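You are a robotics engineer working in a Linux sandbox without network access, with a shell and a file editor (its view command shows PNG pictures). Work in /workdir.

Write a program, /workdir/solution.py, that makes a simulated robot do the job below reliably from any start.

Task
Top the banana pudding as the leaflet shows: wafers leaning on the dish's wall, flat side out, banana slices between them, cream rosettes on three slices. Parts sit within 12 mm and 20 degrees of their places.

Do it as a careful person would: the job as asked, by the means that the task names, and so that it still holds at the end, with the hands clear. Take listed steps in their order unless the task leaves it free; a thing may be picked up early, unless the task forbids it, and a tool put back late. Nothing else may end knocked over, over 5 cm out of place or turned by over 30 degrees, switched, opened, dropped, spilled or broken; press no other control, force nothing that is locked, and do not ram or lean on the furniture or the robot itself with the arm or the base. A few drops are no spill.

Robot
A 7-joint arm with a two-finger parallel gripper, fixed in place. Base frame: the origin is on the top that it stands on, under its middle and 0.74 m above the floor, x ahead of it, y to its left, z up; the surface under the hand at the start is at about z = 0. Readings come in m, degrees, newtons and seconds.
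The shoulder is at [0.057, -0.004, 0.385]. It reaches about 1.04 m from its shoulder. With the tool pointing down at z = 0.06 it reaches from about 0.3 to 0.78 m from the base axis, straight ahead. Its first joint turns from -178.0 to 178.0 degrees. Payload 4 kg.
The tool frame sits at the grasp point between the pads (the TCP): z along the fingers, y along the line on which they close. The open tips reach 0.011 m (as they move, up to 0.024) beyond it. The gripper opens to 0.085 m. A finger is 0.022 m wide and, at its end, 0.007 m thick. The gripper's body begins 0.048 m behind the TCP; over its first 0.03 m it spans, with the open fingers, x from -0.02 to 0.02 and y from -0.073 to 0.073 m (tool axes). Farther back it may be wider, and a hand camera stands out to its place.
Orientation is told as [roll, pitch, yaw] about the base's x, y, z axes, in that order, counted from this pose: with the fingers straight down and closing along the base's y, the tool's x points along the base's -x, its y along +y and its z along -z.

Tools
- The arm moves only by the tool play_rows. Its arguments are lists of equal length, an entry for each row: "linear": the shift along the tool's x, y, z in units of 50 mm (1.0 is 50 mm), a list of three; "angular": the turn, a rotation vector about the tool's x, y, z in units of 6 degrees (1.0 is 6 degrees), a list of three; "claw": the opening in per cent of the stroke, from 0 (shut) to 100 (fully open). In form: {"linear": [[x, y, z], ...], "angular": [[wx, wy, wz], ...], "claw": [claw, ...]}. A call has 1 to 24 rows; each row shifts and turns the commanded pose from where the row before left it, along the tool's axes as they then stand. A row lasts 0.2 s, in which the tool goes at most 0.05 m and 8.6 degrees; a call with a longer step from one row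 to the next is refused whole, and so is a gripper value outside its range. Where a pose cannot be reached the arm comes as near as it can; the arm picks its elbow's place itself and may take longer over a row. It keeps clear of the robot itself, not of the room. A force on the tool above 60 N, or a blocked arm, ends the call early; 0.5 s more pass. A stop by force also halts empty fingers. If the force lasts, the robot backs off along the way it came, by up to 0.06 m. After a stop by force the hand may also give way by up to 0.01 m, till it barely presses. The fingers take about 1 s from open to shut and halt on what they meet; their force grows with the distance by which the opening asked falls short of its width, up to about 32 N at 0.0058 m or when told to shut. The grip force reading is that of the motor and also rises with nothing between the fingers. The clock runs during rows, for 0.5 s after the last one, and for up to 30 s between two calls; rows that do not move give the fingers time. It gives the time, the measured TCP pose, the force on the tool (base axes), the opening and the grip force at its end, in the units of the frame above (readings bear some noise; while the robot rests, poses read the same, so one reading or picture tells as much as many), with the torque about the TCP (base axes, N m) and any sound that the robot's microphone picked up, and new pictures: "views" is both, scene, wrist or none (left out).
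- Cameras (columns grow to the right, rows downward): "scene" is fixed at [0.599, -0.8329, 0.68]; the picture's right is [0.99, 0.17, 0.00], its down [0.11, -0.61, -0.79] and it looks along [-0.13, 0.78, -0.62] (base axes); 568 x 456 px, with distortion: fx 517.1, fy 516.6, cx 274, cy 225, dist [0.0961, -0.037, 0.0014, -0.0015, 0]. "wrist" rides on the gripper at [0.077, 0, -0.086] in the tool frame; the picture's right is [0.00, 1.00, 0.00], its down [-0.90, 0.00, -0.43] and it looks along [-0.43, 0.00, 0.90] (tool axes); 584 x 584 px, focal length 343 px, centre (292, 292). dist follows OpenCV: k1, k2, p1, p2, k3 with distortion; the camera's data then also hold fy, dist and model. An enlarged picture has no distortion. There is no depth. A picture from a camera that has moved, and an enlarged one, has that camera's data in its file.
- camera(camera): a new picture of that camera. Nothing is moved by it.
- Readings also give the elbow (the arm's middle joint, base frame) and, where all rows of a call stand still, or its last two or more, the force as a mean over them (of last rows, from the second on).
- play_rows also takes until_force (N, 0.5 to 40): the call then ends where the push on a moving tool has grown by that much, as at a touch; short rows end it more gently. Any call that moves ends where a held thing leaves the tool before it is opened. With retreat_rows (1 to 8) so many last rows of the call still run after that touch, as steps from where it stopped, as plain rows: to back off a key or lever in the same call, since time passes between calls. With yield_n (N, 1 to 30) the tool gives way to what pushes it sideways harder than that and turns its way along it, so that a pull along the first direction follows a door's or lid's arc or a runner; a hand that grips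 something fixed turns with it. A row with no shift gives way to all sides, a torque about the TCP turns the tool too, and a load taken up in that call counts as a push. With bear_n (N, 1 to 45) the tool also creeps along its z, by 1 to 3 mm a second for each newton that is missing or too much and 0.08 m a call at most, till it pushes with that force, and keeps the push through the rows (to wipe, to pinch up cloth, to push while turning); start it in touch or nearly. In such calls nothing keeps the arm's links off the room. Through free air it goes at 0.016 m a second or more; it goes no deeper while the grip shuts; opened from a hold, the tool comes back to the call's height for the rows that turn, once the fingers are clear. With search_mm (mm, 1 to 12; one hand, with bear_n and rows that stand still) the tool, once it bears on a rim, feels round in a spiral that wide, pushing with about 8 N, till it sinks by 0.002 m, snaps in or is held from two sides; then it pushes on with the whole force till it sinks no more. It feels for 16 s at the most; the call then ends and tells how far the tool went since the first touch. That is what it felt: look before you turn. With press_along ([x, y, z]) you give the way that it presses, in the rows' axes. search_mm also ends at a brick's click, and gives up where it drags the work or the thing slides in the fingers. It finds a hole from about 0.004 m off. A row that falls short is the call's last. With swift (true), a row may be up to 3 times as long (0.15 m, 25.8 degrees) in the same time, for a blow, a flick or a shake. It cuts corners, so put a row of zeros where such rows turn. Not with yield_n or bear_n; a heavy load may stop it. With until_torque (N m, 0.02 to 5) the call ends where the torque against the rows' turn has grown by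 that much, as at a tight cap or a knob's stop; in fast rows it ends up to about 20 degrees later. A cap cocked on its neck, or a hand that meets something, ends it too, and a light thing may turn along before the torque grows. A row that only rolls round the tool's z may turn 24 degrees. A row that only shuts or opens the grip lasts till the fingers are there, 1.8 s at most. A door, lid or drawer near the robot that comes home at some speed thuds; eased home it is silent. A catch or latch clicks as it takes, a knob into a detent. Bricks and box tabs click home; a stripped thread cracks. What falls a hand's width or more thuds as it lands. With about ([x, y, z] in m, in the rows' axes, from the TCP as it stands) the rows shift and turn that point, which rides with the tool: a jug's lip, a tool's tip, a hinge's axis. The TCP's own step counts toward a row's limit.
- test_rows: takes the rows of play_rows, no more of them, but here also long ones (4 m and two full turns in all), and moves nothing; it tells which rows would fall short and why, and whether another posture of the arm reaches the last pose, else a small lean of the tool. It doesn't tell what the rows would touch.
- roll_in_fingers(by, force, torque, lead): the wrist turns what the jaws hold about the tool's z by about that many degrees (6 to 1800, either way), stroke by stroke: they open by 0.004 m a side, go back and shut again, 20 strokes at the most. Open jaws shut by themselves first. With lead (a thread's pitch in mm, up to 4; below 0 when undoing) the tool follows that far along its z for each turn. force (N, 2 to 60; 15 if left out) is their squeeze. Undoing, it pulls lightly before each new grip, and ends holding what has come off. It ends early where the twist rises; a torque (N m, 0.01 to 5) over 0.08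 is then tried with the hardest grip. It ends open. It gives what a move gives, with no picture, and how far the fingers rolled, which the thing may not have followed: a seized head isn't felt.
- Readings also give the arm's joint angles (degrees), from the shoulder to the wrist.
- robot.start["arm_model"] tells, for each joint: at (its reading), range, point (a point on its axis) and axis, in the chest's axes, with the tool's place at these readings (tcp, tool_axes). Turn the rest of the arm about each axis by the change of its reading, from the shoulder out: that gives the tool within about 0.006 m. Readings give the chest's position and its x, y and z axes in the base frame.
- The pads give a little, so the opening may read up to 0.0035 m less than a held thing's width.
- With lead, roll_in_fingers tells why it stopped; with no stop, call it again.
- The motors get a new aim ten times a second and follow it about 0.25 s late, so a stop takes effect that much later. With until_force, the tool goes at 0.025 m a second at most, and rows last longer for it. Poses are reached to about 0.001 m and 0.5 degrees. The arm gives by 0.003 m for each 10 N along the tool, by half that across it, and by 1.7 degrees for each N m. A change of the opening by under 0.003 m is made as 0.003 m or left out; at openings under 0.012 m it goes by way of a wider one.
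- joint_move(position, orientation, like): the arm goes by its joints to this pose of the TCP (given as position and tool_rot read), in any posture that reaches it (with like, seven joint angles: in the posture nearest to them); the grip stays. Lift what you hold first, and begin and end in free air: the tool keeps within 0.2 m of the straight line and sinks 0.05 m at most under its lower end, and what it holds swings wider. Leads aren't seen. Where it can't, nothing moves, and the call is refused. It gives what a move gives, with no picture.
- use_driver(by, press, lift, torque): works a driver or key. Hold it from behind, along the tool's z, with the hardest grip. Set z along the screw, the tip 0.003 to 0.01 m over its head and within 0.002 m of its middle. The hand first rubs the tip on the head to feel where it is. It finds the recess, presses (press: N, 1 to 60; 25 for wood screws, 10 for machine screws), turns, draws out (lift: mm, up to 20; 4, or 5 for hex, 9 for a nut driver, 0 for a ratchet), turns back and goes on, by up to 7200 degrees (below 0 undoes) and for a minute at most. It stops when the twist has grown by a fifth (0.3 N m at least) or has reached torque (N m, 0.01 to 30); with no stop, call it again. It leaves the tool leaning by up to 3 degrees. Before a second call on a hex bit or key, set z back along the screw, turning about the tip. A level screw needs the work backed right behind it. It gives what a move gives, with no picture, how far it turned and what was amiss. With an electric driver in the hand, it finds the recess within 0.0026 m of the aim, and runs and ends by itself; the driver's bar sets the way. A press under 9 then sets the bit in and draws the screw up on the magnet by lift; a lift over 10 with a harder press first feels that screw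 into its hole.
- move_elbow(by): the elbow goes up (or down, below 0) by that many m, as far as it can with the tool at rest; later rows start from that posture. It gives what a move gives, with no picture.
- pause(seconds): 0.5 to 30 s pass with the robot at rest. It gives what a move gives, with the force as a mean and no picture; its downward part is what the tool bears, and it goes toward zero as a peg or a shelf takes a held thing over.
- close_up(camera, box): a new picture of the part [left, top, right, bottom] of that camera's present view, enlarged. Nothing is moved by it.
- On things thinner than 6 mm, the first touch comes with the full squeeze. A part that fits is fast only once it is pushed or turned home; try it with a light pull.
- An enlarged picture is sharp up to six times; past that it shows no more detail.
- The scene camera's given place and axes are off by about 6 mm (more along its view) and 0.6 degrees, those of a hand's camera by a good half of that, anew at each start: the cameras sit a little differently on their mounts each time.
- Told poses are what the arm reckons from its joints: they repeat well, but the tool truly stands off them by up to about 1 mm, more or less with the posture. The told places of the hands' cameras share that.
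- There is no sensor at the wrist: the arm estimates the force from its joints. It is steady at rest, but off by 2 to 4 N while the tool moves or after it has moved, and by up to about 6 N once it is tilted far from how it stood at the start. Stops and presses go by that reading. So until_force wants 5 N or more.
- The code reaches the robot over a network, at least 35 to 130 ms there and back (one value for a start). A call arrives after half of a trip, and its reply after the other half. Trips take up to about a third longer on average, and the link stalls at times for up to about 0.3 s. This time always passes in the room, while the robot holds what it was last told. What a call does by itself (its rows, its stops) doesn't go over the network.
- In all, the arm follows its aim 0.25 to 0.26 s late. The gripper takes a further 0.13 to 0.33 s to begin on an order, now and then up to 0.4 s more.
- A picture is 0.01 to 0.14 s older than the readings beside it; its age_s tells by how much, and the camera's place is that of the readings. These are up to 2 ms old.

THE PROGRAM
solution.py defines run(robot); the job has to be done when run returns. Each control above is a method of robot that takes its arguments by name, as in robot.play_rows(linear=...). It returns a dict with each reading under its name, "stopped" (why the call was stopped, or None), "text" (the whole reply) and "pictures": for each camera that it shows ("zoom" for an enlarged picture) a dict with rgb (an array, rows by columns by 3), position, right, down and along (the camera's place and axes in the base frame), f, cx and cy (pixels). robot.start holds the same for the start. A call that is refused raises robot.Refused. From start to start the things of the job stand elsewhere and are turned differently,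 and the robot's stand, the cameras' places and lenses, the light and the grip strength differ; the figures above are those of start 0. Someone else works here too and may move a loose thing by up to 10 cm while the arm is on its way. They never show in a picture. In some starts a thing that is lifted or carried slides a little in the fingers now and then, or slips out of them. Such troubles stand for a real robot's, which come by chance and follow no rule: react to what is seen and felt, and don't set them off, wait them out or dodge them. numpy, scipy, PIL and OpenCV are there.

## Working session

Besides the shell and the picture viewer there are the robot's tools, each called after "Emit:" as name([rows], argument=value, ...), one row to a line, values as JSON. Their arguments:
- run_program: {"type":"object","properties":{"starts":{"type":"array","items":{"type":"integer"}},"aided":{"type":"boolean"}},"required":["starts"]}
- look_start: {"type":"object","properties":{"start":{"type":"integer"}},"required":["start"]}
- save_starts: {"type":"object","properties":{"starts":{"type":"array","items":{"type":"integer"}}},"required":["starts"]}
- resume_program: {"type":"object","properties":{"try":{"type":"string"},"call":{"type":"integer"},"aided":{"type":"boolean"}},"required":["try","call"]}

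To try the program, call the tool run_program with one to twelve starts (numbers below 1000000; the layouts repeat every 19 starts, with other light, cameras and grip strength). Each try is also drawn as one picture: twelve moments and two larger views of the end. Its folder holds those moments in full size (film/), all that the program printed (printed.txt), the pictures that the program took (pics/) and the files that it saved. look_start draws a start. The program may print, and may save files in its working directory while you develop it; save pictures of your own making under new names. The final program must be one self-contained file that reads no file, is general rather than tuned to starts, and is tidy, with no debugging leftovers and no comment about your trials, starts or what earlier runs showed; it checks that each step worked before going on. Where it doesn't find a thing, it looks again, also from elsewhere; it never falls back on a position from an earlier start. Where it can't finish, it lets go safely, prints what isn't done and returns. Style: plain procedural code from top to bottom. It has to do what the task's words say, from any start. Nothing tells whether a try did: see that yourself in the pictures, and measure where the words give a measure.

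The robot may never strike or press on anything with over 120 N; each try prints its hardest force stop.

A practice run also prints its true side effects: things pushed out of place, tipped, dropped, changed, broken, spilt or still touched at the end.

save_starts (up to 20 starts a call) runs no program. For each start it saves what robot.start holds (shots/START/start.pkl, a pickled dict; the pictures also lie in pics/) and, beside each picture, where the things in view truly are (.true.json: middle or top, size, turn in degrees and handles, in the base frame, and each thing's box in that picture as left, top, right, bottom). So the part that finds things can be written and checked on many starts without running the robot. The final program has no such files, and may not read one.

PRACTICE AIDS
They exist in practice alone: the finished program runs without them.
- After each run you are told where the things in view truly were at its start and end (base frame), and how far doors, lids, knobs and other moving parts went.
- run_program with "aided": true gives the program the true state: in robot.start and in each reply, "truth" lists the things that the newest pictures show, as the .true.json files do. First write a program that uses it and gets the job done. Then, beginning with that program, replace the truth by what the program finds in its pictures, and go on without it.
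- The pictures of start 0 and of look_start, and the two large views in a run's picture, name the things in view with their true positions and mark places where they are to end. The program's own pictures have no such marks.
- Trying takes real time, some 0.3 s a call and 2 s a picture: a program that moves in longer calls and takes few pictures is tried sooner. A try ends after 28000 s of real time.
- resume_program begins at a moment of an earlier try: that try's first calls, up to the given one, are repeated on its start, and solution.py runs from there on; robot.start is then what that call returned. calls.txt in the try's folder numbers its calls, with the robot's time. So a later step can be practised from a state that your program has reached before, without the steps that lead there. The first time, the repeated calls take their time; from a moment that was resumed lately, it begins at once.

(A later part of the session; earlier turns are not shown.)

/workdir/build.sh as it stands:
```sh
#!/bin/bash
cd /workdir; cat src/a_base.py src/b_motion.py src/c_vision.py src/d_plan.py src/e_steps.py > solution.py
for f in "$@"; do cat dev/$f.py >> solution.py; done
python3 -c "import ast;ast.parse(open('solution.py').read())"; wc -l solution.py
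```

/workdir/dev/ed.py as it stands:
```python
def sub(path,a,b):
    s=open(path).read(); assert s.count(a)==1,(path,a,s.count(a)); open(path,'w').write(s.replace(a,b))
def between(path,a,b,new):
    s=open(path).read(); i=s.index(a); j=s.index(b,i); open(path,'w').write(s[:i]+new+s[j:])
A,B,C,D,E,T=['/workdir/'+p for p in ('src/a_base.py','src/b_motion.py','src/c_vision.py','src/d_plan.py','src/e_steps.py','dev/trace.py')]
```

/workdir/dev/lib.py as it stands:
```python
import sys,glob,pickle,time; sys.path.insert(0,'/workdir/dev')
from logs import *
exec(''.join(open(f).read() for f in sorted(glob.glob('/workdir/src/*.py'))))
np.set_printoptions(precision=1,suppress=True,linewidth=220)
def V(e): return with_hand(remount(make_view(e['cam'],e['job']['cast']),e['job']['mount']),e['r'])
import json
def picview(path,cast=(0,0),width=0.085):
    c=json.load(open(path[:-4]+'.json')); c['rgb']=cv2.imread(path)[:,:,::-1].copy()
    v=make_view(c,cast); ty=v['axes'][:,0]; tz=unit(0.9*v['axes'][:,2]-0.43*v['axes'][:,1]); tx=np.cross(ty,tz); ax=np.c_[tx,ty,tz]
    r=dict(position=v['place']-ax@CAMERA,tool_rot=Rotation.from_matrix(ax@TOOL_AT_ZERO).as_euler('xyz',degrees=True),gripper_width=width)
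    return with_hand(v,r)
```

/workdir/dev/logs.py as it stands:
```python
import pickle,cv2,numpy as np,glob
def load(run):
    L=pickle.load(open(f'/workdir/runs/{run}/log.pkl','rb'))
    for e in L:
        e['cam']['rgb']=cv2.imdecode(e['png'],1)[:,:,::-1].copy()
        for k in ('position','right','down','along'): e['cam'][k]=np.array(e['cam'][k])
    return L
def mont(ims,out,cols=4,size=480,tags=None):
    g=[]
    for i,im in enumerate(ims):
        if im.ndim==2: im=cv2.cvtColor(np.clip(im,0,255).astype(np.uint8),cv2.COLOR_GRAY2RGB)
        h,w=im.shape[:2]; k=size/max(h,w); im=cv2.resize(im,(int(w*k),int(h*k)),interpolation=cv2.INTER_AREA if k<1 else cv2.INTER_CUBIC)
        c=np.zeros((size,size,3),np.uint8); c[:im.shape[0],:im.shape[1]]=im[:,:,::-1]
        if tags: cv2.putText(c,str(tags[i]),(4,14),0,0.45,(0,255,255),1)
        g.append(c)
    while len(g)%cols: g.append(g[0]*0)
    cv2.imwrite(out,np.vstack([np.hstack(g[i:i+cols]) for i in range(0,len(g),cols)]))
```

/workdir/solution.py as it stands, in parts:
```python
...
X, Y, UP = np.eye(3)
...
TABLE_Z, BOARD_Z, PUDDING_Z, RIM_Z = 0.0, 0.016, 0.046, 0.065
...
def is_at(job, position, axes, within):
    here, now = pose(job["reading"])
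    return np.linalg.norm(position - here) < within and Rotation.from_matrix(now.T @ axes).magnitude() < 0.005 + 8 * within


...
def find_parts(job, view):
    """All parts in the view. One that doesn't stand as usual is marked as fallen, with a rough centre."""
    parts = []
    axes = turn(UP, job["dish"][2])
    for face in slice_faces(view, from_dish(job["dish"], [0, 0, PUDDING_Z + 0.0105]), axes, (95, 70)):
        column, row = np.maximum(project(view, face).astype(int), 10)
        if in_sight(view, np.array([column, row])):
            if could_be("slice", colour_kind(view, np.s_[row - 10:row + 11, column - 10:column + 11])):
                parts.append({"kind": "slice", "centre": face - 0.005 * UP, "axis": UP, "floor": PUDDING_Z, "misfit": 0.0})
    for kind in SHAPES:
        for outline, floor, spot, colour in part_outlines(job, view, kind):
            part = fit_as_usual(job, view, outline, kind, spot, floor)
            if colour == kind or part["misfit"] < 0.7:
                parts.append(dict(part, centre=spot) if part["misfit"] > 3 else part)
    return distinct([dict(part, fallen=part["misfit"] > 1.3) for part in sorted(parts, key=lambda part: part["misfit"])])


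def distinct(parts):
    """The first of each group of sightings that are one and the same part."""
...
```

View /workdir/runs/034_start313/film.png

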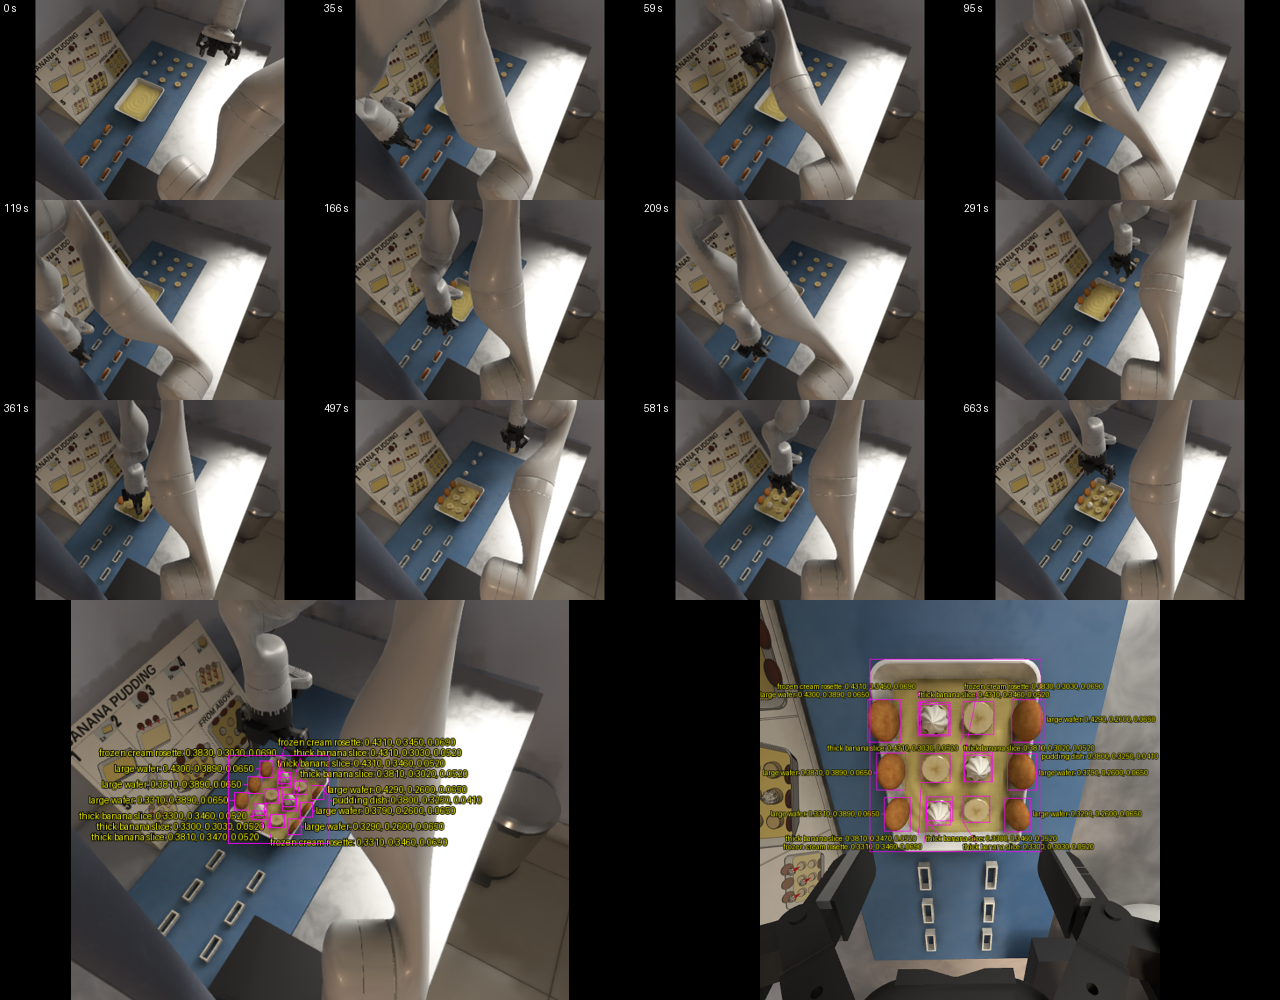

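```bash
cd /workdir && python3 - <<'E'
import sys; sys.path.insert(0,'dev')
from ed import *
sub(B,'''    return np.linalg.norm(position - here) < within and Rotation.from_matrix(now.T @ axes).magnitude() < 0.005 + 8 * within
''','''    askew = Rotation.from_matrix(now.T @ axes).magnitude()
    return np.linalg.norm(position - here) < within and askew < 0.005 + 8 * within
''')
sub(C,'''                parts.append({"kind": "slice", "centre": face - 0.005 * UP, "axis": UP, "floor": PUDDING_Z, "misfit": 0.0})
''','''                parts.append({"kind": "slice", "centre": face - 0.005 * UP, "axis": UP,
                              "floor": PUDDING_Z, "misfit": 0.0})
''')
sub(C,'''    return distinct([dict(part, fallen=part["misfit"] > 1.3) for part in sorted(parts, key=lambda part: part["misfit"])])
''','''    parts.sort(key=lambda part: part["misfit"])
    return distinct([dict(part, fallen=part["misfit"] > 1.3) for part in parts])
''')
E
./build.sh; awk 'length>120' solution.py | wc -l; tail -22 solution.py; md5sum solution.py
```

```text
988 solution.py
0


def run(robot):
    job = {
        "robot": robot, "reading": robot.start, "opening": FULL_OPENING, "held": None,
        "mount": np.zeros(6), "cast": np.zeros(2),  # errors of the hand's camera
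        "dish": None, "bench": None,  # x, y and heading of the dish: now, and as it first stood on the board
        "parts": [], "slots": [], "tried": [],
        "astray": set(),  # kinds of which a part was lost on the way or is missed in its place
        "laid": set(), "filled": {},  # places where a part was let go, and where one is seen to sit
    }
    try:
        top_pudding(job)
    except (RuntimeError, robot.Refused) as trouble:
        print("Stopped:", trouble)
        put_back(job)
        rise(job)
    for kind, u, side in PLACES:
        if (kind, u, side) not in job["filled"]:
            print(f"Not done: the {kind} at {1000 * u:+.0f} mm in the {'far' if side > 0 else 'near'} row.")
    if len(job["filled"]) == len(PLACES):
        print("The pudding is topped.")
e81bba15952575b048dc3793411d706d  solution.py
```

Emit:
run_program(starts=[1000,1001,1002,1003,1004,1005,1006,1007,1008,1009,1010,1011])

```text
start 1000: the program ran to its end; ended at 638 s after 525 calls; force stops 0; side effects: none; picture: runs/035_start1000/film.png
truly, at the start (base frame, m): large wafer middle [0.336, 0.194, 0.034], turned -45.0 degrees; thick banana slice middle [0.59, -0.272, 0.022], turned -45.0 degrees; large wafer middle [0.389, 0.141, 0.034], turned -45.0 degrees; thick banana slice middle [0.64, -0.322, 0.022], turned 10.0 degrees; large wafer middle [0.442, 0.088, 0.034], turned -45.0 degrees; thick banana slice middle [0.672, -0.369, 0.022], turned -24.0 degrees; large wafer middle [0.265, 0.124, 0.034], turned -45.0 degrees; thick banana slice middle [0.643, -0.219, 0.022], turned 120.0 degrees; large wafer middle [0.318, 0.071, 0.034], turned -45.0 degrees; thick banana slice middle [0.706, -0.273, 0.022], turned 138.0 degrees;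 large wafer middle [0.371, 0.018, 0.034], turned -45.0 degrees; thick banana slice middle [0.728, -0.314, 0.022], turned -41.0 degrees; frozen cream rosette middle [0.711, -0.152, 0.028], turned -45.0 degrees; frozen cream rosette middle [0.786, -0.199, 0.028], turned -57.0 degrees; frozen cream rosette middle [0.81, -0.251, 0.028], turned -45.0 degrees; pudding dish middle [0.534, -0.074, 0.041], turned -45.0 degrees
truly, at the end (base frame, m): large wafer middle [0.544, 0.007, 0.065], turned -45.0 degrees; thick banana slice middle [0.519, -0.091, 0.052], turned 0.0 degrees; large wafer middle [0.579, -0.029, 0.065], turned -45.0 degrees; thick banana slice middle [0.585, -0.095, 0.052], turned -36.0 degrees; large wafer middle [0.614, -0.063, 0.065], turned -45.0 degrees; thick banana slice middle [0.554, -0.125, 0.052], turned 27.0 degrees; large wafer middle [0.452, -0.084, 0.065], turned -49.0 degrees; thick banana slice middle [0.515, -0.024, 0.052], turned 164.0 degrees; large wafer middle [0.488, -0.12, 0.065], turned -49.0 degrees; thick banana slice middle [0.484, -0.055, 0.052], turned -177.0 degrees; large wafer middle [0.523, -0.155, 0.065], turned -45.0 degrees; thick banana slice middle [0.549, -0.059, 0.052], turned 3.0 degrees; frozen cream rosette middle [0.515, -0.026, 0.069], turned -46.0 degrees; frozen cream rosette middle [0.584, -0.096, 0.069], turned -77.0 degrees; frozen cream rosette middle [0.522, -0.091, 0.069], turned -39.0 degrees; pudding dish middle [0.534, -0.074, 0.041], turned -45.0 degrees
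The pudding is topped.

start 1001: the program ran to its end; ended at 756 s after 633 calls; force stops 0; side effects: none; picture: runs/035_start1001/film.png
truly, at the start (base frame, m): large wafer middle [0.336, 0.194, 0.034], turned -45.0 degrees; thick banana slice middle [0.59, -0.272, 0.022], turned -45.0 degrees; thick banana slice middle [0.64, -0.322, 0.022], turned 10.0 degrees; large wafer middle [0.442, 0.088, 0.034], turned -45.0 degrees; thick banana slice middle [0.683, -0.355, 0.022], turned -27.0 degrees; large wafer middle [0.265, 0.124, 0.034], turned -45.0 degrees; thick banana slice middle [0.643, -0.219, 0.022], turned 120.0 degrees; large wafer middle [0.318, 0.071, 0.034], turned -45.0 degrees; thick banana slice middle [0.693, -0.269, 0.022], turned 175.0 degrees; large wafer middle [0.371, 0.018, 0.034], turned -45.0 degrees; thick banana slice middle [0.742, -0.318, 0.022], turned -130.0 degrees; frozen cream rosette middle [0.689, -0.156, 0.028], turned -160.0 degrees; frozen cream rosette middle [0.76, -0.202, 0.028], turned -45.0 degrees; frozen cream rosette middle [0.81, -0.251, 0.028], turned -45.0 degrees; pudding dish middle [0.534, -0.074, 0.041], turned -45.0 degrees; blue prep board middle [0.534, -0.074, 0.014], turned -45.0 degrees
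truly, at the end (base frame, m): large wafer middle [0.544, 0.007, 0.065], turned -45.0 degrees; thick banana slice middle [0.519, -0.091, 0.052], turned 0.0 degrees; large wafer middle [0.615, -0.064, 0.065], turned -45.0 degrees; thick banana slice middle [0.584, -0.095, 0.052], turned -37.0 degrees; large wafer middle [0.578, -0.027, 0.064], turned -45.0 degrees; thick banana slice middle [0.555, -0.126, 0.052], turned 19.0 degrees; large wafer middle [0.453, -0.085, 0.065], turned -49.0 degrees; thick banana slice middle [0.514, -0.025, 0.052], turned 76.0 degrees; large wafer middle [0.488, -0.12, 0.065], turned -49.0 degrees; thick banana slice middle [0.483, -0.055, 0.052], turned -140.0 degrees; large wafer middle [0.523, -0.155, 0.065], turned -45.0 degrees; thick banana slice middle [0.55, -0.06, 0.052], turned -174.0 degrees; frozen cream rosette middle [0.514, -0.025, 0.069], turned -159.0 degrees; frozen cream rosette middle [0.519, -0.091, 0.069], turned -50.0 degrees; frozen cream rosette middle [0.585, -0.095, 0.069], turned -50.0 degrees; pudding dish middle [0.534, -0.074, 0.041], turned -45.0 degrees
The pudding is topped.

start 1002: the program ran to its end; ended at 658 s after 566 calls; force stops 0; side effects: none; picture: runs/035_start1002/film.png
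truly, at the start (base frame, m): large wafer middle [0.336, 0.194, 0.034], turned -45.0 degrees; thick banana slice middle [0.59, -0.272, 0.022], turned -45.0 degrees; large wafer middle [0.389, 0.141, 0.034], turned -45.0 degrees; thick banana slice middle [0.64, -0.322, 0.022], turned 10.0 degrees; large wafer middle [0.442, 0.088, 0.034], turned -45.0 degrees; thick banana slice middle [0.689, -0.371, 0.022], turned 65.0 degrees; large wafer middle [0.265, 0.124, 0.034], turned -45.0 degrees; thick banana slice middle [0.643, -0.219, 0.022], turned 120.0 degrees; large wafer middle [0.318, 0.071, 0.034], turned -45.0 degrees; thick banana slice middle [0.693, -0.269, 0.022], turned 175.0 degrees; large wafer middle [0.371, 0.018, 0.034], turned -45.0 degrees; thick banana slice middle [0.742, -0.318, 0.022], turned -130.0 degrees; frozen cream rosette middle [0.712, -0.125, 0.028], turned -127.0 degrees; frozen cream rosette middle [0.76, -0.202, 0.028], turned -45.0 degrees; frozen cream rosette middle [0.83, -0.257, 0.028], turned -19.0 degrees; pudding dish middle [0.534, -0.074, 0.041], turned -45.0 degrees
truly, at the end (base frame, m): large wafer middle [0.544, 0.007, 0.065], turned -45.0 degrees; thick banana slice middle [0.518, -0.09, 0.052], turned 0.0 degrees; large wafer middle [0.58, -0.029, 0.065], turned -45.0 degrees; thick banana slice middle [0.585, -0.094, 0.052], turned 54.0 degrees; large wafer middle [0.615, -0.064, 0.065], turned -45.0 degrees; thick banana slice middle [0.554, -0.126, 0.052], turned 115.0 degrees; large wafer middle [0.453, -0.085, 0.065], turned -50.0 degrees; thick banana slice middle [0.514, -0.023, 0.052], turned 165.0 degrees; large wafer middle [0.488, -0.12, 0.065], turned -49.0 degrees; thick banana slice middle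 [0.483, -0.053, 0.052], turned -140.0 degrees; large wafer middle [0.523, -0.155, 0.065], turned -45.0 degrees; thick banana slice middle [0.549, -0.058, 0.052], turned -84.0 degrees; frozen cream rosette middle [0.513, -0.024, 0.069], turned -121.0 degrees; frozen cream rosette middle [0.519, -0.09, 0.069], turned -50.0 degrees; frozen cream rosette middle [0.585, -0.095, 0.069], turned -25.0 degrees; pudding dish middle [0.534, -0.074, 0.041], turned -45.0 degrees
The pudding is topped.

start 1003: the program ran to its end; ended at 597 s after 521 calls; force stops 0; side effects: none; picture: runs/035_start1003/film.png
truly, at the start (base frame, m): large wafer middle [0.336, 0.194, 0.034], turned -45.0 degrees; thick banana slice middle [0.609, -0.272, 0.022], turned 50.0 degrees; large wafer middle [0.389, 0.141, 0.034], turned -45.0 degrees; thick banana slice middle [0.64, -0.322, 0.022], turned 10.0 degrees; large wafer middle [0.442, 0.088, 0.034], turned -45.0 degrees; thick banana slice middle [0.689, -0.371, 0.022], turned 65.0 degrees; large wafer middle [0.265, 0.124, 0.034], turned -45.0 degrees; thick banana slice middle [0.643, -0.219, 0.022], turned 120.0 degrees; large wafer middle [0.318, 0.071, 0.034], turned -45.0 degrees; thick banana slice middle [0.698, -0.257, 0.022], turned 147.0 degrees; large wafer middle [0.371, 0.018, 0.034], turned -45.0 degrees; thick banana slice middle [0.742, -0.318, 0.022], turned -130.0 degrees; frozen cream rosette middle [0.734, -0.148, 0.028], turned -168.0 degrees; frozen cream rosette middle [0.76, -0.202, 0.028], turned -45.0 degrees; frozen cream rosette middle [0.824, -0.24, 0.028], turned -103.0 degrees
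truly, at the end (base frame, m): large wafer middle [0.544, 0.007, 0.065], turned -45.0 degrees; thick banana slice middle [0.518, -0.09, 0.052], turned 5.0 degrees; large wafer middle [0.579, -0.029, 0.065], turned -45.0 degrees; thick banana slice middle [0.585, -0.094, 0.052], turned 54.0 degrees; large wafer middle [0.615, -0.064, 0.065], turned -45.0 degrees; thick banana slice middle [0.555, -0.126, 0.052], turned 115.0 degrees; large wafer middle [0.452, -0.084, 0.065], turned -49.0 degrees; thick banana slice middle [0.514, -0.023, 0.052], turned 165.0 degrees; large wafer middle [0.488, -0.12, 0.065], turned -49.0 degrees; thick banana slice middle [0.484, -0.055, 0.052], turned -168.0 degrees; large wafer middle [0.524, -0.156, 0.065], turned -45.0 degrees; thick banana slice middle [0.55, -0.057, 0.052], turned -85.0 degrees; frozen cream rosette middle [0.52, -0.092, 0.069], turned -171.0 degrees; frozen cream rosette middle [0.512, -0.024, 0.069], turned -50.0 degrees; frozen cream rosette middle [0.585, -0.094, 0.069], turned -116.0 degrees; pudding dish middle [0.534, -0.074, 0.041], turned -45.0 degrees
The pudding is topped.

start 1004: the program ran to its end; ended at 665 s after 504 calls; force stops 0; side effects: none; picture: runs/035_start1004/film.png
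truly, at the start (base frame, m): large wafer middle [0.336, 0.194, 0.034], turned -45.0 degrees; thick banana slice middle [0.605, -0.272, 0.022], turned -27.0 degrees; large wafer middle [0.389, 0.141, 0.034], turned -45.0 degrees; thick banana slice middle [0.64, -0.322, 0.022], turned 10.0 degrees; large wafer middle [0.442, 0.088, 0.034], turned -45.0 degrees; thick banana slice middle [0.711, -0.365, 0.022], turned -154.0 degrees; large wafer middle [0.265, 0.124, 0.034], turned -45.0 degrees; thick banana slice middle [0.643, -0.219, 0.022], turned 120.0 degrees; large wafer middle [0.318, 0.071, 0.034], turned -45.0 degrees; thick banana slice middle [0.693, -0.269, 0.022], turned 175.0 degrees; large wafer middle [0.371, 0.018, 0.034], turned -45.0 degrees; thick banana slice middle [0.742, -0.318, 0.022], turned -130.0 degrees; frozen cream rosette middle [0.711, -0.152, 0.028], turned -45.0 degrees; frozen cream rosette middle [0.76, -0.202, 0.028], turned -45.0 degrees; frozen cream rosette middle [0.81, -0.251, 0.028], turned -45.0 degrees; pudding dish middle [0.534, -0.074, 0.041], turned -45.0 degrees
truly, at the end (base frame, m): large wafer middle [0.579, -0.028, 0.065], turned -45.0 degrees; thick banana slice middle [0.519, -0.09, 0.052], turned 18.0 degrees; large wafer middle [0.614, -0.063, 0.065], turned -45.0 degrees; thick banana slice middle [0.585, -0.095, 0.052], turned -36.0 degrees; large wafer middle [0.455, -0.087, 0.065], turned 135.0 degrees; thick banana slice middle [0.553, -0.126, 0.052], turned -109.0 degrees; large wafer middle [0.487, -0.12, 0.065], turned -49.0 degrees; thick banana slice middle [0.513, -0.025, 0.052], turned 165.0 degrees; large wafer middle [0.523, -0.155, 0.065], turned -49.0 degrees; thick banana slice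 middle [0.482, -0.055, 0.052], turned -135.0 degrees; large wafer middle [0.545, 0.006, 0.065], turned 135.0 degrees; thick banana slice middle [0.549, -0.06, 0.052], turned -101.0 degrees; frozen cream rosette middle [0.514, -0.025, 0.069], turned -44.0 degrees; frozen cream rosette middle [0.519, -0.091, 0.069], turned -50.0 degrees; frozen cream rosette middle [0.585, -0.095, 0.069], turned -39.0 degrees; pudding dish middle [0.534, -0.074, 0.041], turned -45.0 degrees
The pudding is topped.

start 1005: the program ran to its end; ended at 632 s after 523 calls; force stops 0; side effects: none; picture: runs/035_start1005/film.png
truly, at the start (base frame, m): large wafer middle [0.371, 0.159, 0.034], turned -45.0 degrees; thick banana slice middle [0.626, -0.308, 0.022], turned -45.0 degrees; large wafer middle [0.424, 0.106, 0.034], turned -45.0 degrees; thick banana slice middle [0.675, -0.357, 0.022], turned 10.0 degrees; large wafer middle [0.477, 0.053, 0.034], turned -45.0 degrees; thick banana slice middle [0.74, -0.401, 0.022], turned -8.0 degrees; large wafer middle [0.301, 0.088, 0.034], turned -45.0 degrees; thick banana slice middle [0.679, -0.255, 0.022], turned 120.0 degrees; large wafer middle [0.354, 0.035, 0.034], turned -45.0 degrees; thick banana slice middle [0.712, -0.313, 0.022], turned -51.0 degrees; large wafer middle [0.407, -0.018, 0.034], turned -45.0 degrees; thick banana slice middle [0.778, -0.354, 0.022], turned -130.0 degrees; frozen cream rosette middle [0.746, -0.187, 0.028], turned -45.0 degrees; frozen cream rosette middle [0.795, -0.237, 0.028], turned -45.0 degrees; frozen cream rosette middle [0.845, -0.286, 0.028], turned -45.0 degrees; pudding dish middle [0.569, -0.11, 0.041], turned -45.0 degrees
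truly, at the end (base frame, m): large wafer middle [0.578, -0.027, 0.065], turned -45.0 degrees; thick banana slice middle [0.553, -0.125, 0.052], turned 5.0 degrees; large wafer middle [0.614, -0.063, 0.065], turned -45.0 degrees; thick banana slice middle [0.621, -0.13, 0.052], turned 54.0 degrees; large wafer middle [0.649, -0.099, 0.064], turned -45.0 degrees; thick banana slice middle [0.588, -0.161, 0.052], turned -63.0 degrees; large wafer middle [0.488, -0.12, 0.065], turned -49.0 degrees; thick banana slice middle [0.548, -0.061, 0.052], turned 75.0 degrees; large wafer middle [0.524, -0.155, 0.065], turned -45.0 degrees; thick banana slice middle [0.518, -0.09, 0.052], turned 0.0 degrees; large wafer middle [0.559, -0.19, 0.065], turned -45.0 degrees; thick banana slice middle [0.584, -0.095, 0.052], turned -180.0 degrees; frozen cream rosette middle [0.547, -0.06, 0.069], turned -51.0 degrees; frozen cream rosette middle [0.553, -0.125, 0.069], turned -40.0 degrees; frozen cream rosette middle [0.622, -0.13, 0.069], turned -51.0 degrees; pudding dish middle [0.569, -0.11, 0.041], turned -45.0 degrees
The pudding is topped.

start 1006: the program ran to its end; ended at 636 s after 529 calls; force stops 0; side effects: none; picture: runs/035_start1006/film.png
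truly, at the start (base frame, m): large wafer middle [0.371, 0.159, 0.034], turned -45.0 degrees; thick banana slice middle [0.626, -0.308, 0.022], turned -45.0 degrees; large wafer middle [0.424, 0.106, 0.034], turned -45.0 degrees; thick banana slice middle [0.684, -0.34, 0.022], turned 6.0 degrees; large wafer middle [0.477, 0.053, 0.034], turned -45.0 degrees; thick banana slice middle [0.725, -0.407, 0.022], turned 65.0 degrees; large wafer middle [0.301, 0.088, 0.034], turned -45.0 degrees; thick banana slice middle [0.669, -0.247, 0.022], turned 119.0 degrees; large wafer middle [0.354, 0.035, 0.034], turned -45.0 degrees; thick banana slice middle [0.728, -0.304, 0.022], turned 175.0 degrees; large wafer middle [0.407, -0.018, 0.034], turned -45.0 degrees; thick banana slice middle [0.778, -0.354, 0.022], turned -130.0 degrees; frozen cream rosette middle [0.759, -0.185, 0.028], turned 84.0 degrees; frozen cream rosette middle [0.795, -0.237, 0.028], turned -45.0 degrees; frozen cream rosette middle [0.845, -0.286, 0.028], turned -45.0 degrees; pudding dish middle [0.569, -0.11, 0.041], turned -45.0 degrees
truly, at the end (base frame, m): large wafer middle [0.58, -0.029, 0.065], turned -45.0 degrees; thick banana slice middle [0.553, -0.125, 0.052], turned 0.0 degrees; large wafer middle [0.614, -0.063, 0.065], turned -45.0 degrees; thick banana slice middle [0.621, -0.13, 0.052], turned 46.0 degrees; large wafer middle [0.652, -0.101, 0.065], turned -45.0 degrees; thick banana slice middle [0.589, -0.161, 0.052], turned 9.0 degrees; large wafer middle [0.488, -0.12, 0.065], turned -50.0 degrees; thick banana slice middle [0.55, -0.061, 0.052], turned 73.0 degrees; large wafer middle [0.523, -0.155, 0.065], turned -45.0 degrees; thick banana slice middle [0.518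, -0.09, 0.052], turned -135.0 degrees; large wafer middle [0.558, -0.189, 0.065], turned -45.0 degrees; thick banana slice middle [0.585, -0.095, 0.052], turned -179.0 degrees; frozen cream rosette middle [0.549, -0.06, 0.069], turned 81.0 degrees; frozen cream rosette middle [0.553, -0.126, 0.069], turned -40.0 degrees; frozen cream rosette middle [0.62, -0.13, 0.069], turned -50.0 degrees; pudding dish middle [0.569, -0.11, 0.041], turned -45.0 degrees
The pudding is topped.

start 1007: the program ran to its end; ended at 632 s after 534 calls; force stops 0; side effects: none; picture: runs/035_start1007/film.png
truly, at the start (base frame, m): large wafer middle [0.336, 0.194, 0.034], turned -45.0 degrees; thick banana slice middle [0.59, -0.272, 0.022], turned -45.0 degrees; large wafer middle [0.389, 0.141, 0.034], turned -45.0 degrees; thick banana slice middle [0.64, -0.322, 0.022], turned 10.0 degrees; large wafer middle [0.442, 0.088, 0.034], turned -45.0 degrees; thick banana slice middle [0.689, -0.371, 0.022], turned 65.0 degrees; large wafer middle [0.265, 0.124, 0.034], turned -45.0 degrees; thick banana slice middle [0.643, -0.219, 0.022], turned 120.0 degrees; large wafer middle [0.318, 0.071, 0.034], turned -45.0 degrees; thick banana slice middle [0.693, -0.269, 0.022], turned 175.0 degrees; large wafer middle [0.371, 0.018, 0.034], turned -45.0 degrees; thick banana slice middle [0.767, -0.32, 0.022], turned 56.0 degrees; frozen cream rosette middle [0.711, -0.152, 0.028], turned -45.0 degrees; frozen cream rosette middle [0.76, -0.202, 0.028], turned -45.0 degrees; frozen cream rosette middle [0.81, -0.251, 0.028], turned -45.0 degrees; pudding dish middle [0.534, -0.074, 0.041], turned -45.0 degrees
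truly, at the end (base frame, m): large wafer middle [0.544, 0.007, 0.065], turned -45.0 degrees; thick banana slice middle [0.519, -0.089, 0.052], turned 0.0 degrees; large wafer middle [0.58, -0.029, 0.065], turned -45.0 degrees; thick banana slice middle [0.583, -0.095, 0.052], turned -36.0 degrees; large wafer middle [0.614, -0.064, 0.065], turned -45.0 degrees; thick banana slice middle [0.553, -0.127, 0.052], turned 15.0 degrees; large wafer middle [0.453, -0.085, 0.065], turned -49.0 degrees; thick banana slice middle [0.514, -0.023, 0.052], turned 75.0 degrees; large wafer middle [0.489, -0.121, 0.065], turned -49.0 degrees; thick banana slice middle [0.483, -0.055, 0.052], turned -140.0 degrees; large wafer middle [0.523, -0.155, 0.065], turned -45.0 degrees; thick banana slice middle [0.549, -0.059, 0.052], turned 12.0 degrees; frozen cream rosette middle [0.52, -0.091, 0.069], turned -75.0 degrees; frozen cream rosette middle [0.515, -0.024, 0.069], turned -65.0 degrees; frozen cream rosette middle [0.583, -0.092, 0.069], turned -40.0 degrees; pudding dish middle [0.534, -0.074, 0.041], turned -45.0 degrees
The pudding is topped.

start 1008: the program ran to its end; ended at 595 s after 515 calls; force stops 0; side effects: none; picture: runs/035_start1008/film.png
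truly, at the start (base frame, m): large wafer middle [0.336, 0.194, 0.034], turned -45.0 degrees; thick banana slice middle [0.59, -0.272, 0.022], turned -45.0 degrees; large wafer middle [0.389, 0.141, 0.034], turned -45.0 degrees; thick banana slice middle [0.64, -0.322, 0.022], turned 10.0 degrees; large wafer middle [0.442, 0.088, 0.034], turned -45.0 degrees; thick banana slice middle [0.689, -0.371, 0.022], turned 65.0 degrees; large wafer middle [0.265, 0.124, 0.034], turned -45.0 degrees; thick banana slice middle [0.649, -0.211, 0.022], turned -168.0 degrees; large wafer middle [0.318, 0.071, 0.034], turned -45.0 degrees; thick banana slice middle [0.693, -0.269, 0.022], turned 175.0 degrees; large wafer middle [0.371, 0.018, 0.034], turned -45.0 degrees; thick banana slice middle [0.754, -0.307, 0.022], turned 90.0 degrees; frozen cream rosette middle [0.692, -0.146, 0.028], turned -121.0 degrees; frozen cream rosette middle [0.745, -0.19, 0.028], turned -36.0 degrees; frozen cream rosette middle [0.825, -0.257, 0.028], turned -171.0 degrees; pudding dish middle [0.534, -0.074, 0.041], turned -45.0 degrees
truly, at the end (base frame, m): large wafer middle [0.543, 0.008, 0.065], turned -45.0 degrees; thick banana slice middle [0.518, -0.091, 0.052], turned 1.0 degrees; large wafer middle [0.578, -0.027, 0.065], turned -45.0 degrees; thick banana slice middle [0.584, -0.096, 0.052], turned -36.0 degrees; large wafer middle [0.614, -0.063, 0.065], turned -45.0 degrees; thick banana slice middle [0.554, -0.126, 0.052], turned 115.0 degrees; large wafer middle [0.453, -0.085, 0.065], turned -50.0 degrees; thick banana slice middle [0.513, -0.024, 0.052], turned 145.0 degrees; large wafer middle [0.488, -0.12, 0.065], turned -50.0 degrees; thick banana slice middle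 [0.482, -0.055, 0.052], turned 125.0 degrees; large wafer middle [0.524, -0.156, 0.065], turned -45.0 degrees; thick banana slice middle [0.55, -0.058, 0.052], turned 30.0 degrees; frozen cream rosette middle [0.513, -0.027, 0.069], turned -120.0 degrees; frozen cream rosette middle [0.518, -0.092, 0.069], turned -39.0 degrees; frozen cream rosette middle [0.584, -0.094, 0.069], turned -172.0 degrees; pudding dish middle [0.534, -0.074, 0.041], turned -45.0 degrees
The pudding is topped.

start 1009: the program ran to its end; ended at 623 s after 535 calls; force stops 0; side effects: none; picture: runs/035_start1009/film.png
truly, at the start (base frame, m): large wafer middle [0.336, 0.194, 0.034], turned -45.0 degrees; thick banana slice middle [0.59, -0.293, 0.022], turned -64.0 degrees; large wafer middle [0.389, 0.141, 0.034], turned -45.0 degrees; thick banana slice middle [0.64, -0.322, 0.022], turned 10.0 degrees; large wafer middle [0.442, 0.088, 0.034], turned -45.0 degrees; thick banana slice middle [0.689, -0.371, 0.022], turned 65.0 degrees; large wafer middle [0.265, 0.124, 0.034], turned -45.0 degrees; thick banana slice middle [0.643, -0.219, 0.022], turned 120.0 degrees; large wafer middle [0.318, 0.071, 0.034], turned -45.0 degrees; thick banana slice middle [0.693, -0.269, 0.022], turned 175.0 degrees; large wafer middle [0.371, 0.018, 0.034], turned -45.0 degrees; thick banana slice middle [0.742, -0.318, 0.022], turned -130.0 degrees; frozen cream rosette middle [0.711, -0.152, 0.028], turned -45.0 degrees; frozen cream rosette middle [0.763, -0.217, 0.028], turned -91.0 degrees; frozen cream rosette middle [0.81, -0.251, 0.028], turned -45.0 degrees
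truly, at the end (base frame, m): large wafer middle [0.544, 0.007, 0.065], turned -45.0 degrees; thick banana slice middle [0.519, -0.089, 0.052], turned -19.0 degrees; large wafer middle [0.579, -0.029, 0.065], turned -45.0 degrees; thick banana slice middle [0.584, -0.094, 0.052], turned -35.0 degrees; large wafer middle [0.615, -0.064, 0.065], turned -45.0 degrees; thick banana slice middle [0.553, -0.125, 0.052], turned 14.0 degrees; large wafer middle [0.452, -0.084, 0.065], turned -50.0 degrees; thick banana slice middle [0.513, -0.023, 0.052], turned 75.0 degrees; large wafer middle [0.488, -0.12, 0.065], turned -49.0 degrees; thick banana slice middle [0.483, -0.054, 0.052], turned 125.0 degrees; large wafer middle [0.523, -0.155, 0.065], turned -45.0 degrees; thick banana slice middle [0.55, -0.058, 0.052], turned -84.0 degrees; frozen cream rosette middle [0.511, -0.024, 0.069], turned -45.0 degrees; frozen cream rosette middle [0.521, -0.089, 0.069], turned -95.0 degrees; frozen cream rosette middle [0.586, -0.096, 0.069], turned -40.0 degrees; pudding dish middle [0.534, -0.074, 0.041], turned -45.0 degrees
The pudding is topped.

start 1010: the program ran to its end; ended at 625 s after 537 calls; force stops 0; side effects: none; picture: runs/035_start1010/film.png
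truly, at the start (base frame, m): large wafer middle [0.336, 0.194, 0.034], turned -45.0 degrees; thick banana slice middle [0.59, -0.272, 0.022], turned -45.0 degrees; large wafer middle [0.389, 0.141, 0.034], turned -45.0 degrees; thick banana slice middle [0.657, -0.322, 0.022], turned -123.0 degrees; large wafer middle [0.442, 0.088, 0.034], turned -45.0 degrees; thick banana slice middle [0.689, -0.371, 0.022], turned 65.0 degrees; large wafer middle [0.265, 0.124, 0.034], turned -45.0 degrees; thick banana slice middle [0.662, -0.225, 0.022], turned -138.0 degrees; large wafer middle [0.318, 0.071, 0.034], turned -45.0 degrees; thick banana slice middle [0.693, -0.269, 0.022], turned 175.0 degrees; large wafer middle [0.371, 0.018, 0.034], turned -45.0 degrees; thick banana slice middle [0.757, -0.308, 0.022], turned -28.0 degrees; frozen cream rosette middle [0.711, -0.152, 0.028], turned -45.0 degrees; frozen cream rosette middle [0.76, -0.202, 0.028], turned -45.0 degrees; frozen cream rosette middle [0.81, -0.251, 0.028], turned -45.0 degrees; pudding leaflet middle [0.726, 0.118, 0.133], turned -45.0 degrees
truly, at the end (base frame, m): large wafer middle [0.544, 0.007, 0.065], turned -45.0 degrees; thick banana slice middle [0.518, -0.09, 0.052], turned 0.0 degrees; large wafer middle [0.579, -0.028, 0.065], turned -45.0 degrees; thick banana slice middle [0.585, -0.093, 0.052], turned -77.0 degrees; large wafer middle [0.615, -0.064, 0.065], turned -45.0 degrees; thick banana slice middle [0.554, -0.125, 0.052], turned 114.0 degrees; large wafer middle [0.452, -0.084, 0.065], turned -49.0 degrees; thick banana slice middle [0.514, -0.023, 0.052], turned -93.0 degrees; large wafer middle [0.488, -0.12, 0.065], turned -49.0 degrees; thick banana slice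 middle [0.483, -0.055, 0.052], turned -140.0 degrees; large wafer middle [0.523, -0.155, 0.064], turned -45.0 degrees; thick banana slice middle [0.551, -0.058, 0.052], turned 18.0 degrees; frozen cream rosette middle [0.514, -0.024, 0.069], turned -45.0 degrees; frozen cream rosette middle [0.521, -0.092, 0.069], turned -50.0 degrees; frozen cream rosette middle [0.586, -0.094, 0.069], turned -39.0 degrees; pudding dish middle [0.534, -0.074, 0.041], turned -45.0 degrees
The pudding is topped.

start 1011: the program ran to its end; ended at 632 s after 540 calls; force stops 0; side effects: none; picture: runs/035_start1011/film.png
truly, at the start (base frame, m): large wafer middle [0.336, 0.194, 0.034], turned -45.0 degrees; thick banana slice middle [0.59, -0.272, 0.022], turned -45.0 degrees; large wafer middle [0.389, 0.141, 0.034], turned -45.0 degrees; thick banana slice middle [0.654, -0.319, 0.022], turned -112.0 degrees; large wafer middle [0.442, 0.088, 0.034], turned -45.0 degrees; thick banana slice middle [0.689, -0.371, 0.022], turned 65.0 degrees; large wafer middle [0.265, 0.124, 0.034], turned -45.0 degrees; thick banana slice middle [0.643, -0.219, 0.022], turned 120.0 degrees; large wafer middle [0.318, 0.071, 0.034], turned -45.0 degrees; thick banana slice middle [0.693, -0.269, 0.022], turned 175.0 degrees; large wafer middle [0.371, 0.018, 0.034], turned -45.0 degrees; thick banana slice middle [0.759, -0.32, 0.022], turned 138.0 degrees; frozen cream rosette middle [0.7, -0.158, 0.028], turned -45.0 degrees; frozen cream rosette middle [0.76, -0.202, 0.028], turned -45.0 degrees; frozen cream rosette middle [0.81, -0.251, 0.028], turned -45.0 degrees; pudding dish middle [0.534, -0.074, 0.041], turned -45.0 degrees
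truly, at the end (base frame, m): large wafer middle [0.544, 0.007, 0.065], turned -45.0 degrees; thick banana slice middle [0.52, -0.089, 0.052], turned 5.0 degrees; large wafer middle [0.579, -0.028, 0.064], turned -45.0 degrees; thick banana slice middle [0.584, -0.095, 0.052], turned -157.0 degrees; large wafer middle [0.614, -0.063, 0.065], turned -45.0 degrees; thick banana slice middle [0.553, -0.125, 0.052], turned 15.0 degrees; large wafer middle [0.453, -0.085, 0.065], turned -49.0 degrees; thick banana slice middle [0.514, -0.024, 0.052], turned 75.0 degrees; large wafer middle [0.488, -0.12, 0.065], turned -49.0 degrees; thick banana slice middle [0.482, -0.054, 0.052], turned -140.0 degrees; large wafer middle [0.522, -0.154, 0.065], turned -45.0 degrees; thick banana slice middle [0.549, -0.059, 0.052], turned 87.0 degrees; frozen cream rosette middle [0.516, -0.025, 0.069], turned -44.0 degrees; frozen cream rosette middle [0.522, -0.09, 0.069], turned -50.0 degrees; frozen cream rosette middle [0.58, -0.095, 0.069], turned -40.0 degrees; pudding dish middle [0.534, -0.074, 0.041], turned -45.0 degrees
The pudding is topped.
```

View /workdir/runs/035_start1004/film.png

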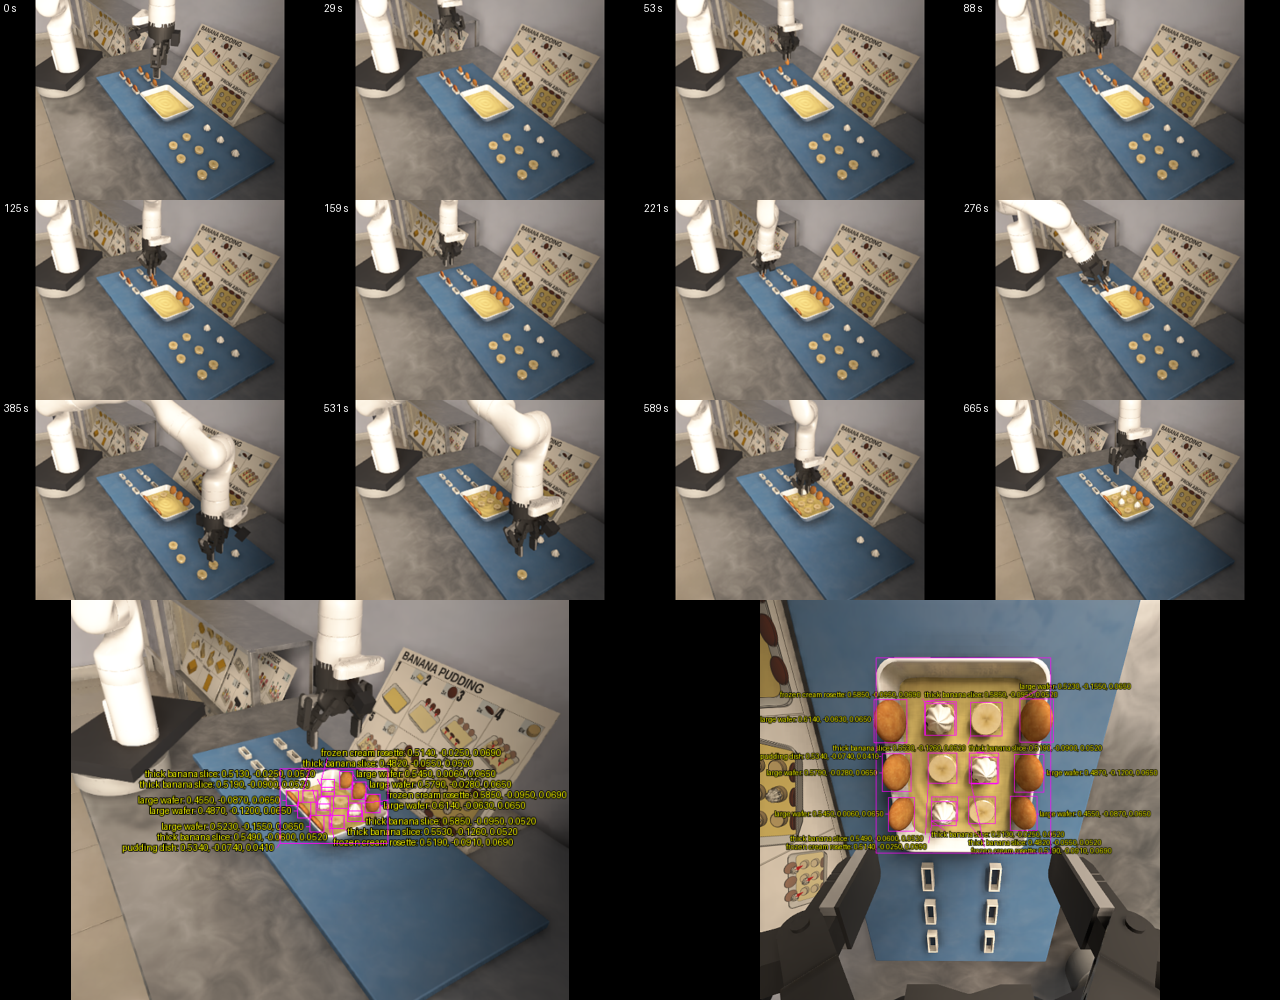

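```bash
cd /workdir && cat dev/replay.py | head -50; sed -n 10,40p dev/lib.py; ls runs/035_start1004/pics | head -30; ls runs/035_start1004/pics | wc -l; ls runs/035_start1004/film
```

```text
import sys,glob,json,os; sys.path.insert(0,'/workdir/dev')
os.chdir('/tmp')
exec(open(sys.argv[2]).read()); exec(open('/workdir/dev/trace.py').read())
class Mock:
    class Refused(Exception): pass
    def __init__(s,run):
        s.P=[p for p in sorted(glob.glob('/workdir/runs/%s/pics/*.png'%run)) if not os.path.basename(p).startswith('000')]; s.i=0
        s.p=np.array([0.3838,-0.3038,0.3397]); s.R=TOOL_AT_ZERO.copy(); s.w=0.085; s.t=0; s.start=s.read()
    def cam(s,i):
        c=json.load(open(s.P[i][:-4]+'.json')); c['rgb']=cv2.imread(s.P[i])[:,:,::-1].copy(); return c
    def campose(s,c):
        ty=np.array(c['right']); tz=unit(0.9*np.array(c['along'])-0.43*np.array(c['down'])); ax=np.c_[np.cross(ty,tz),ty,tz]; return np.array(c['position'])-ax@CAMERA,ax
    def read(s):
        f=3.0
        if s.i<len(s.P) and 'wrist' in s.P[s.i] and np.linalg.norm(s.campose(s.cam(s.i))[0]-s.p)<0.006: f=0.0
        return {'position':s.p.tolist(),'tool_rot':Rotation.from_matrix(s.R@TOOL_AT_ZERO).as_euler('xyz',degrees=True).tolist(),'gripper_width':s.w,'grasp_force':f,'stopped':None,'text':'','time':s.t,'wrist_force':[0,0,0],'joint angles':[0]*7}
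    def play_rows(s,linear,angular,claw,**k):
        for l,a in zip(linear,angular): s.p=s.p+s.R@np.array(l)*0.05; s.R=s.R@Rotation.from_rotvec(np.radians(6*np.array(a))).as_matrix()
        s.w=claw[-1]/100*0.085; return s.read()
    def joint_move(s,position,orientation,like):
        s.p=np.array(position); s.R=Rotation.from_euler('xyz',orientation,degrees=True).as_matrix()@TOOL_AT_ZERO; return s.read()
    def camera(s,camera):
        c=s.cam(s.i); name=os.path.basename(s.P[s.i]); s.i+=1; s.t=int(name[:3])
        if camera=='wrist':
            d=np.linalg.norm(s.campose(c)[0]-s.p)
            if d>float(os.environ.get('TOL',0.005)): print('diverged at',name,round(d,4))
            if d>0.03:
                s.i-=1; c=s.cam(s.i-1); s.n=getattr(s,'n',0)+1
                if s.n>8: raise SystemExit
        return {'pictures':{camera:c}}
run(Mock(sys.argv[1]))
    r=dict(position=v['place']-ax@CAMERA,tool_rot=Rotation.from_matrix(ax@TOOL_AT_ZERO).as_euler('xyz',degrees=True),gripper_width=width)
    return with_hand(v,r)
000_scene.json
000_scene.png
000_wrist.json
000_wrist.png
001_scene.json
001_scene.png
005_wrist.json
005_wrist.png
007_wrist.json
007_wrist.png
008_wrist.json
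008_wrist.png
011_wrist.json
011_wrist.png
015_wrist.json
015_wrist.png
017_wrist.json
017_wrist.png
020_wrist.json
020_wrist.png
023_wrist.json
023_wrist.png
026_wrist.json
026_wrist.png
030_wrist.json
030_wrist.png
053_wrist.json
053_wrist.png
064_wrist.json
064_wrist.png
148
00_0s.png
01_29s.png
02_53s.png
03_88s.png
04_125s.png
05_159s.png
06_221s.png
07_276s.png
08_385s.png
09_531s.png
10_589s.png
11_665s.png
```

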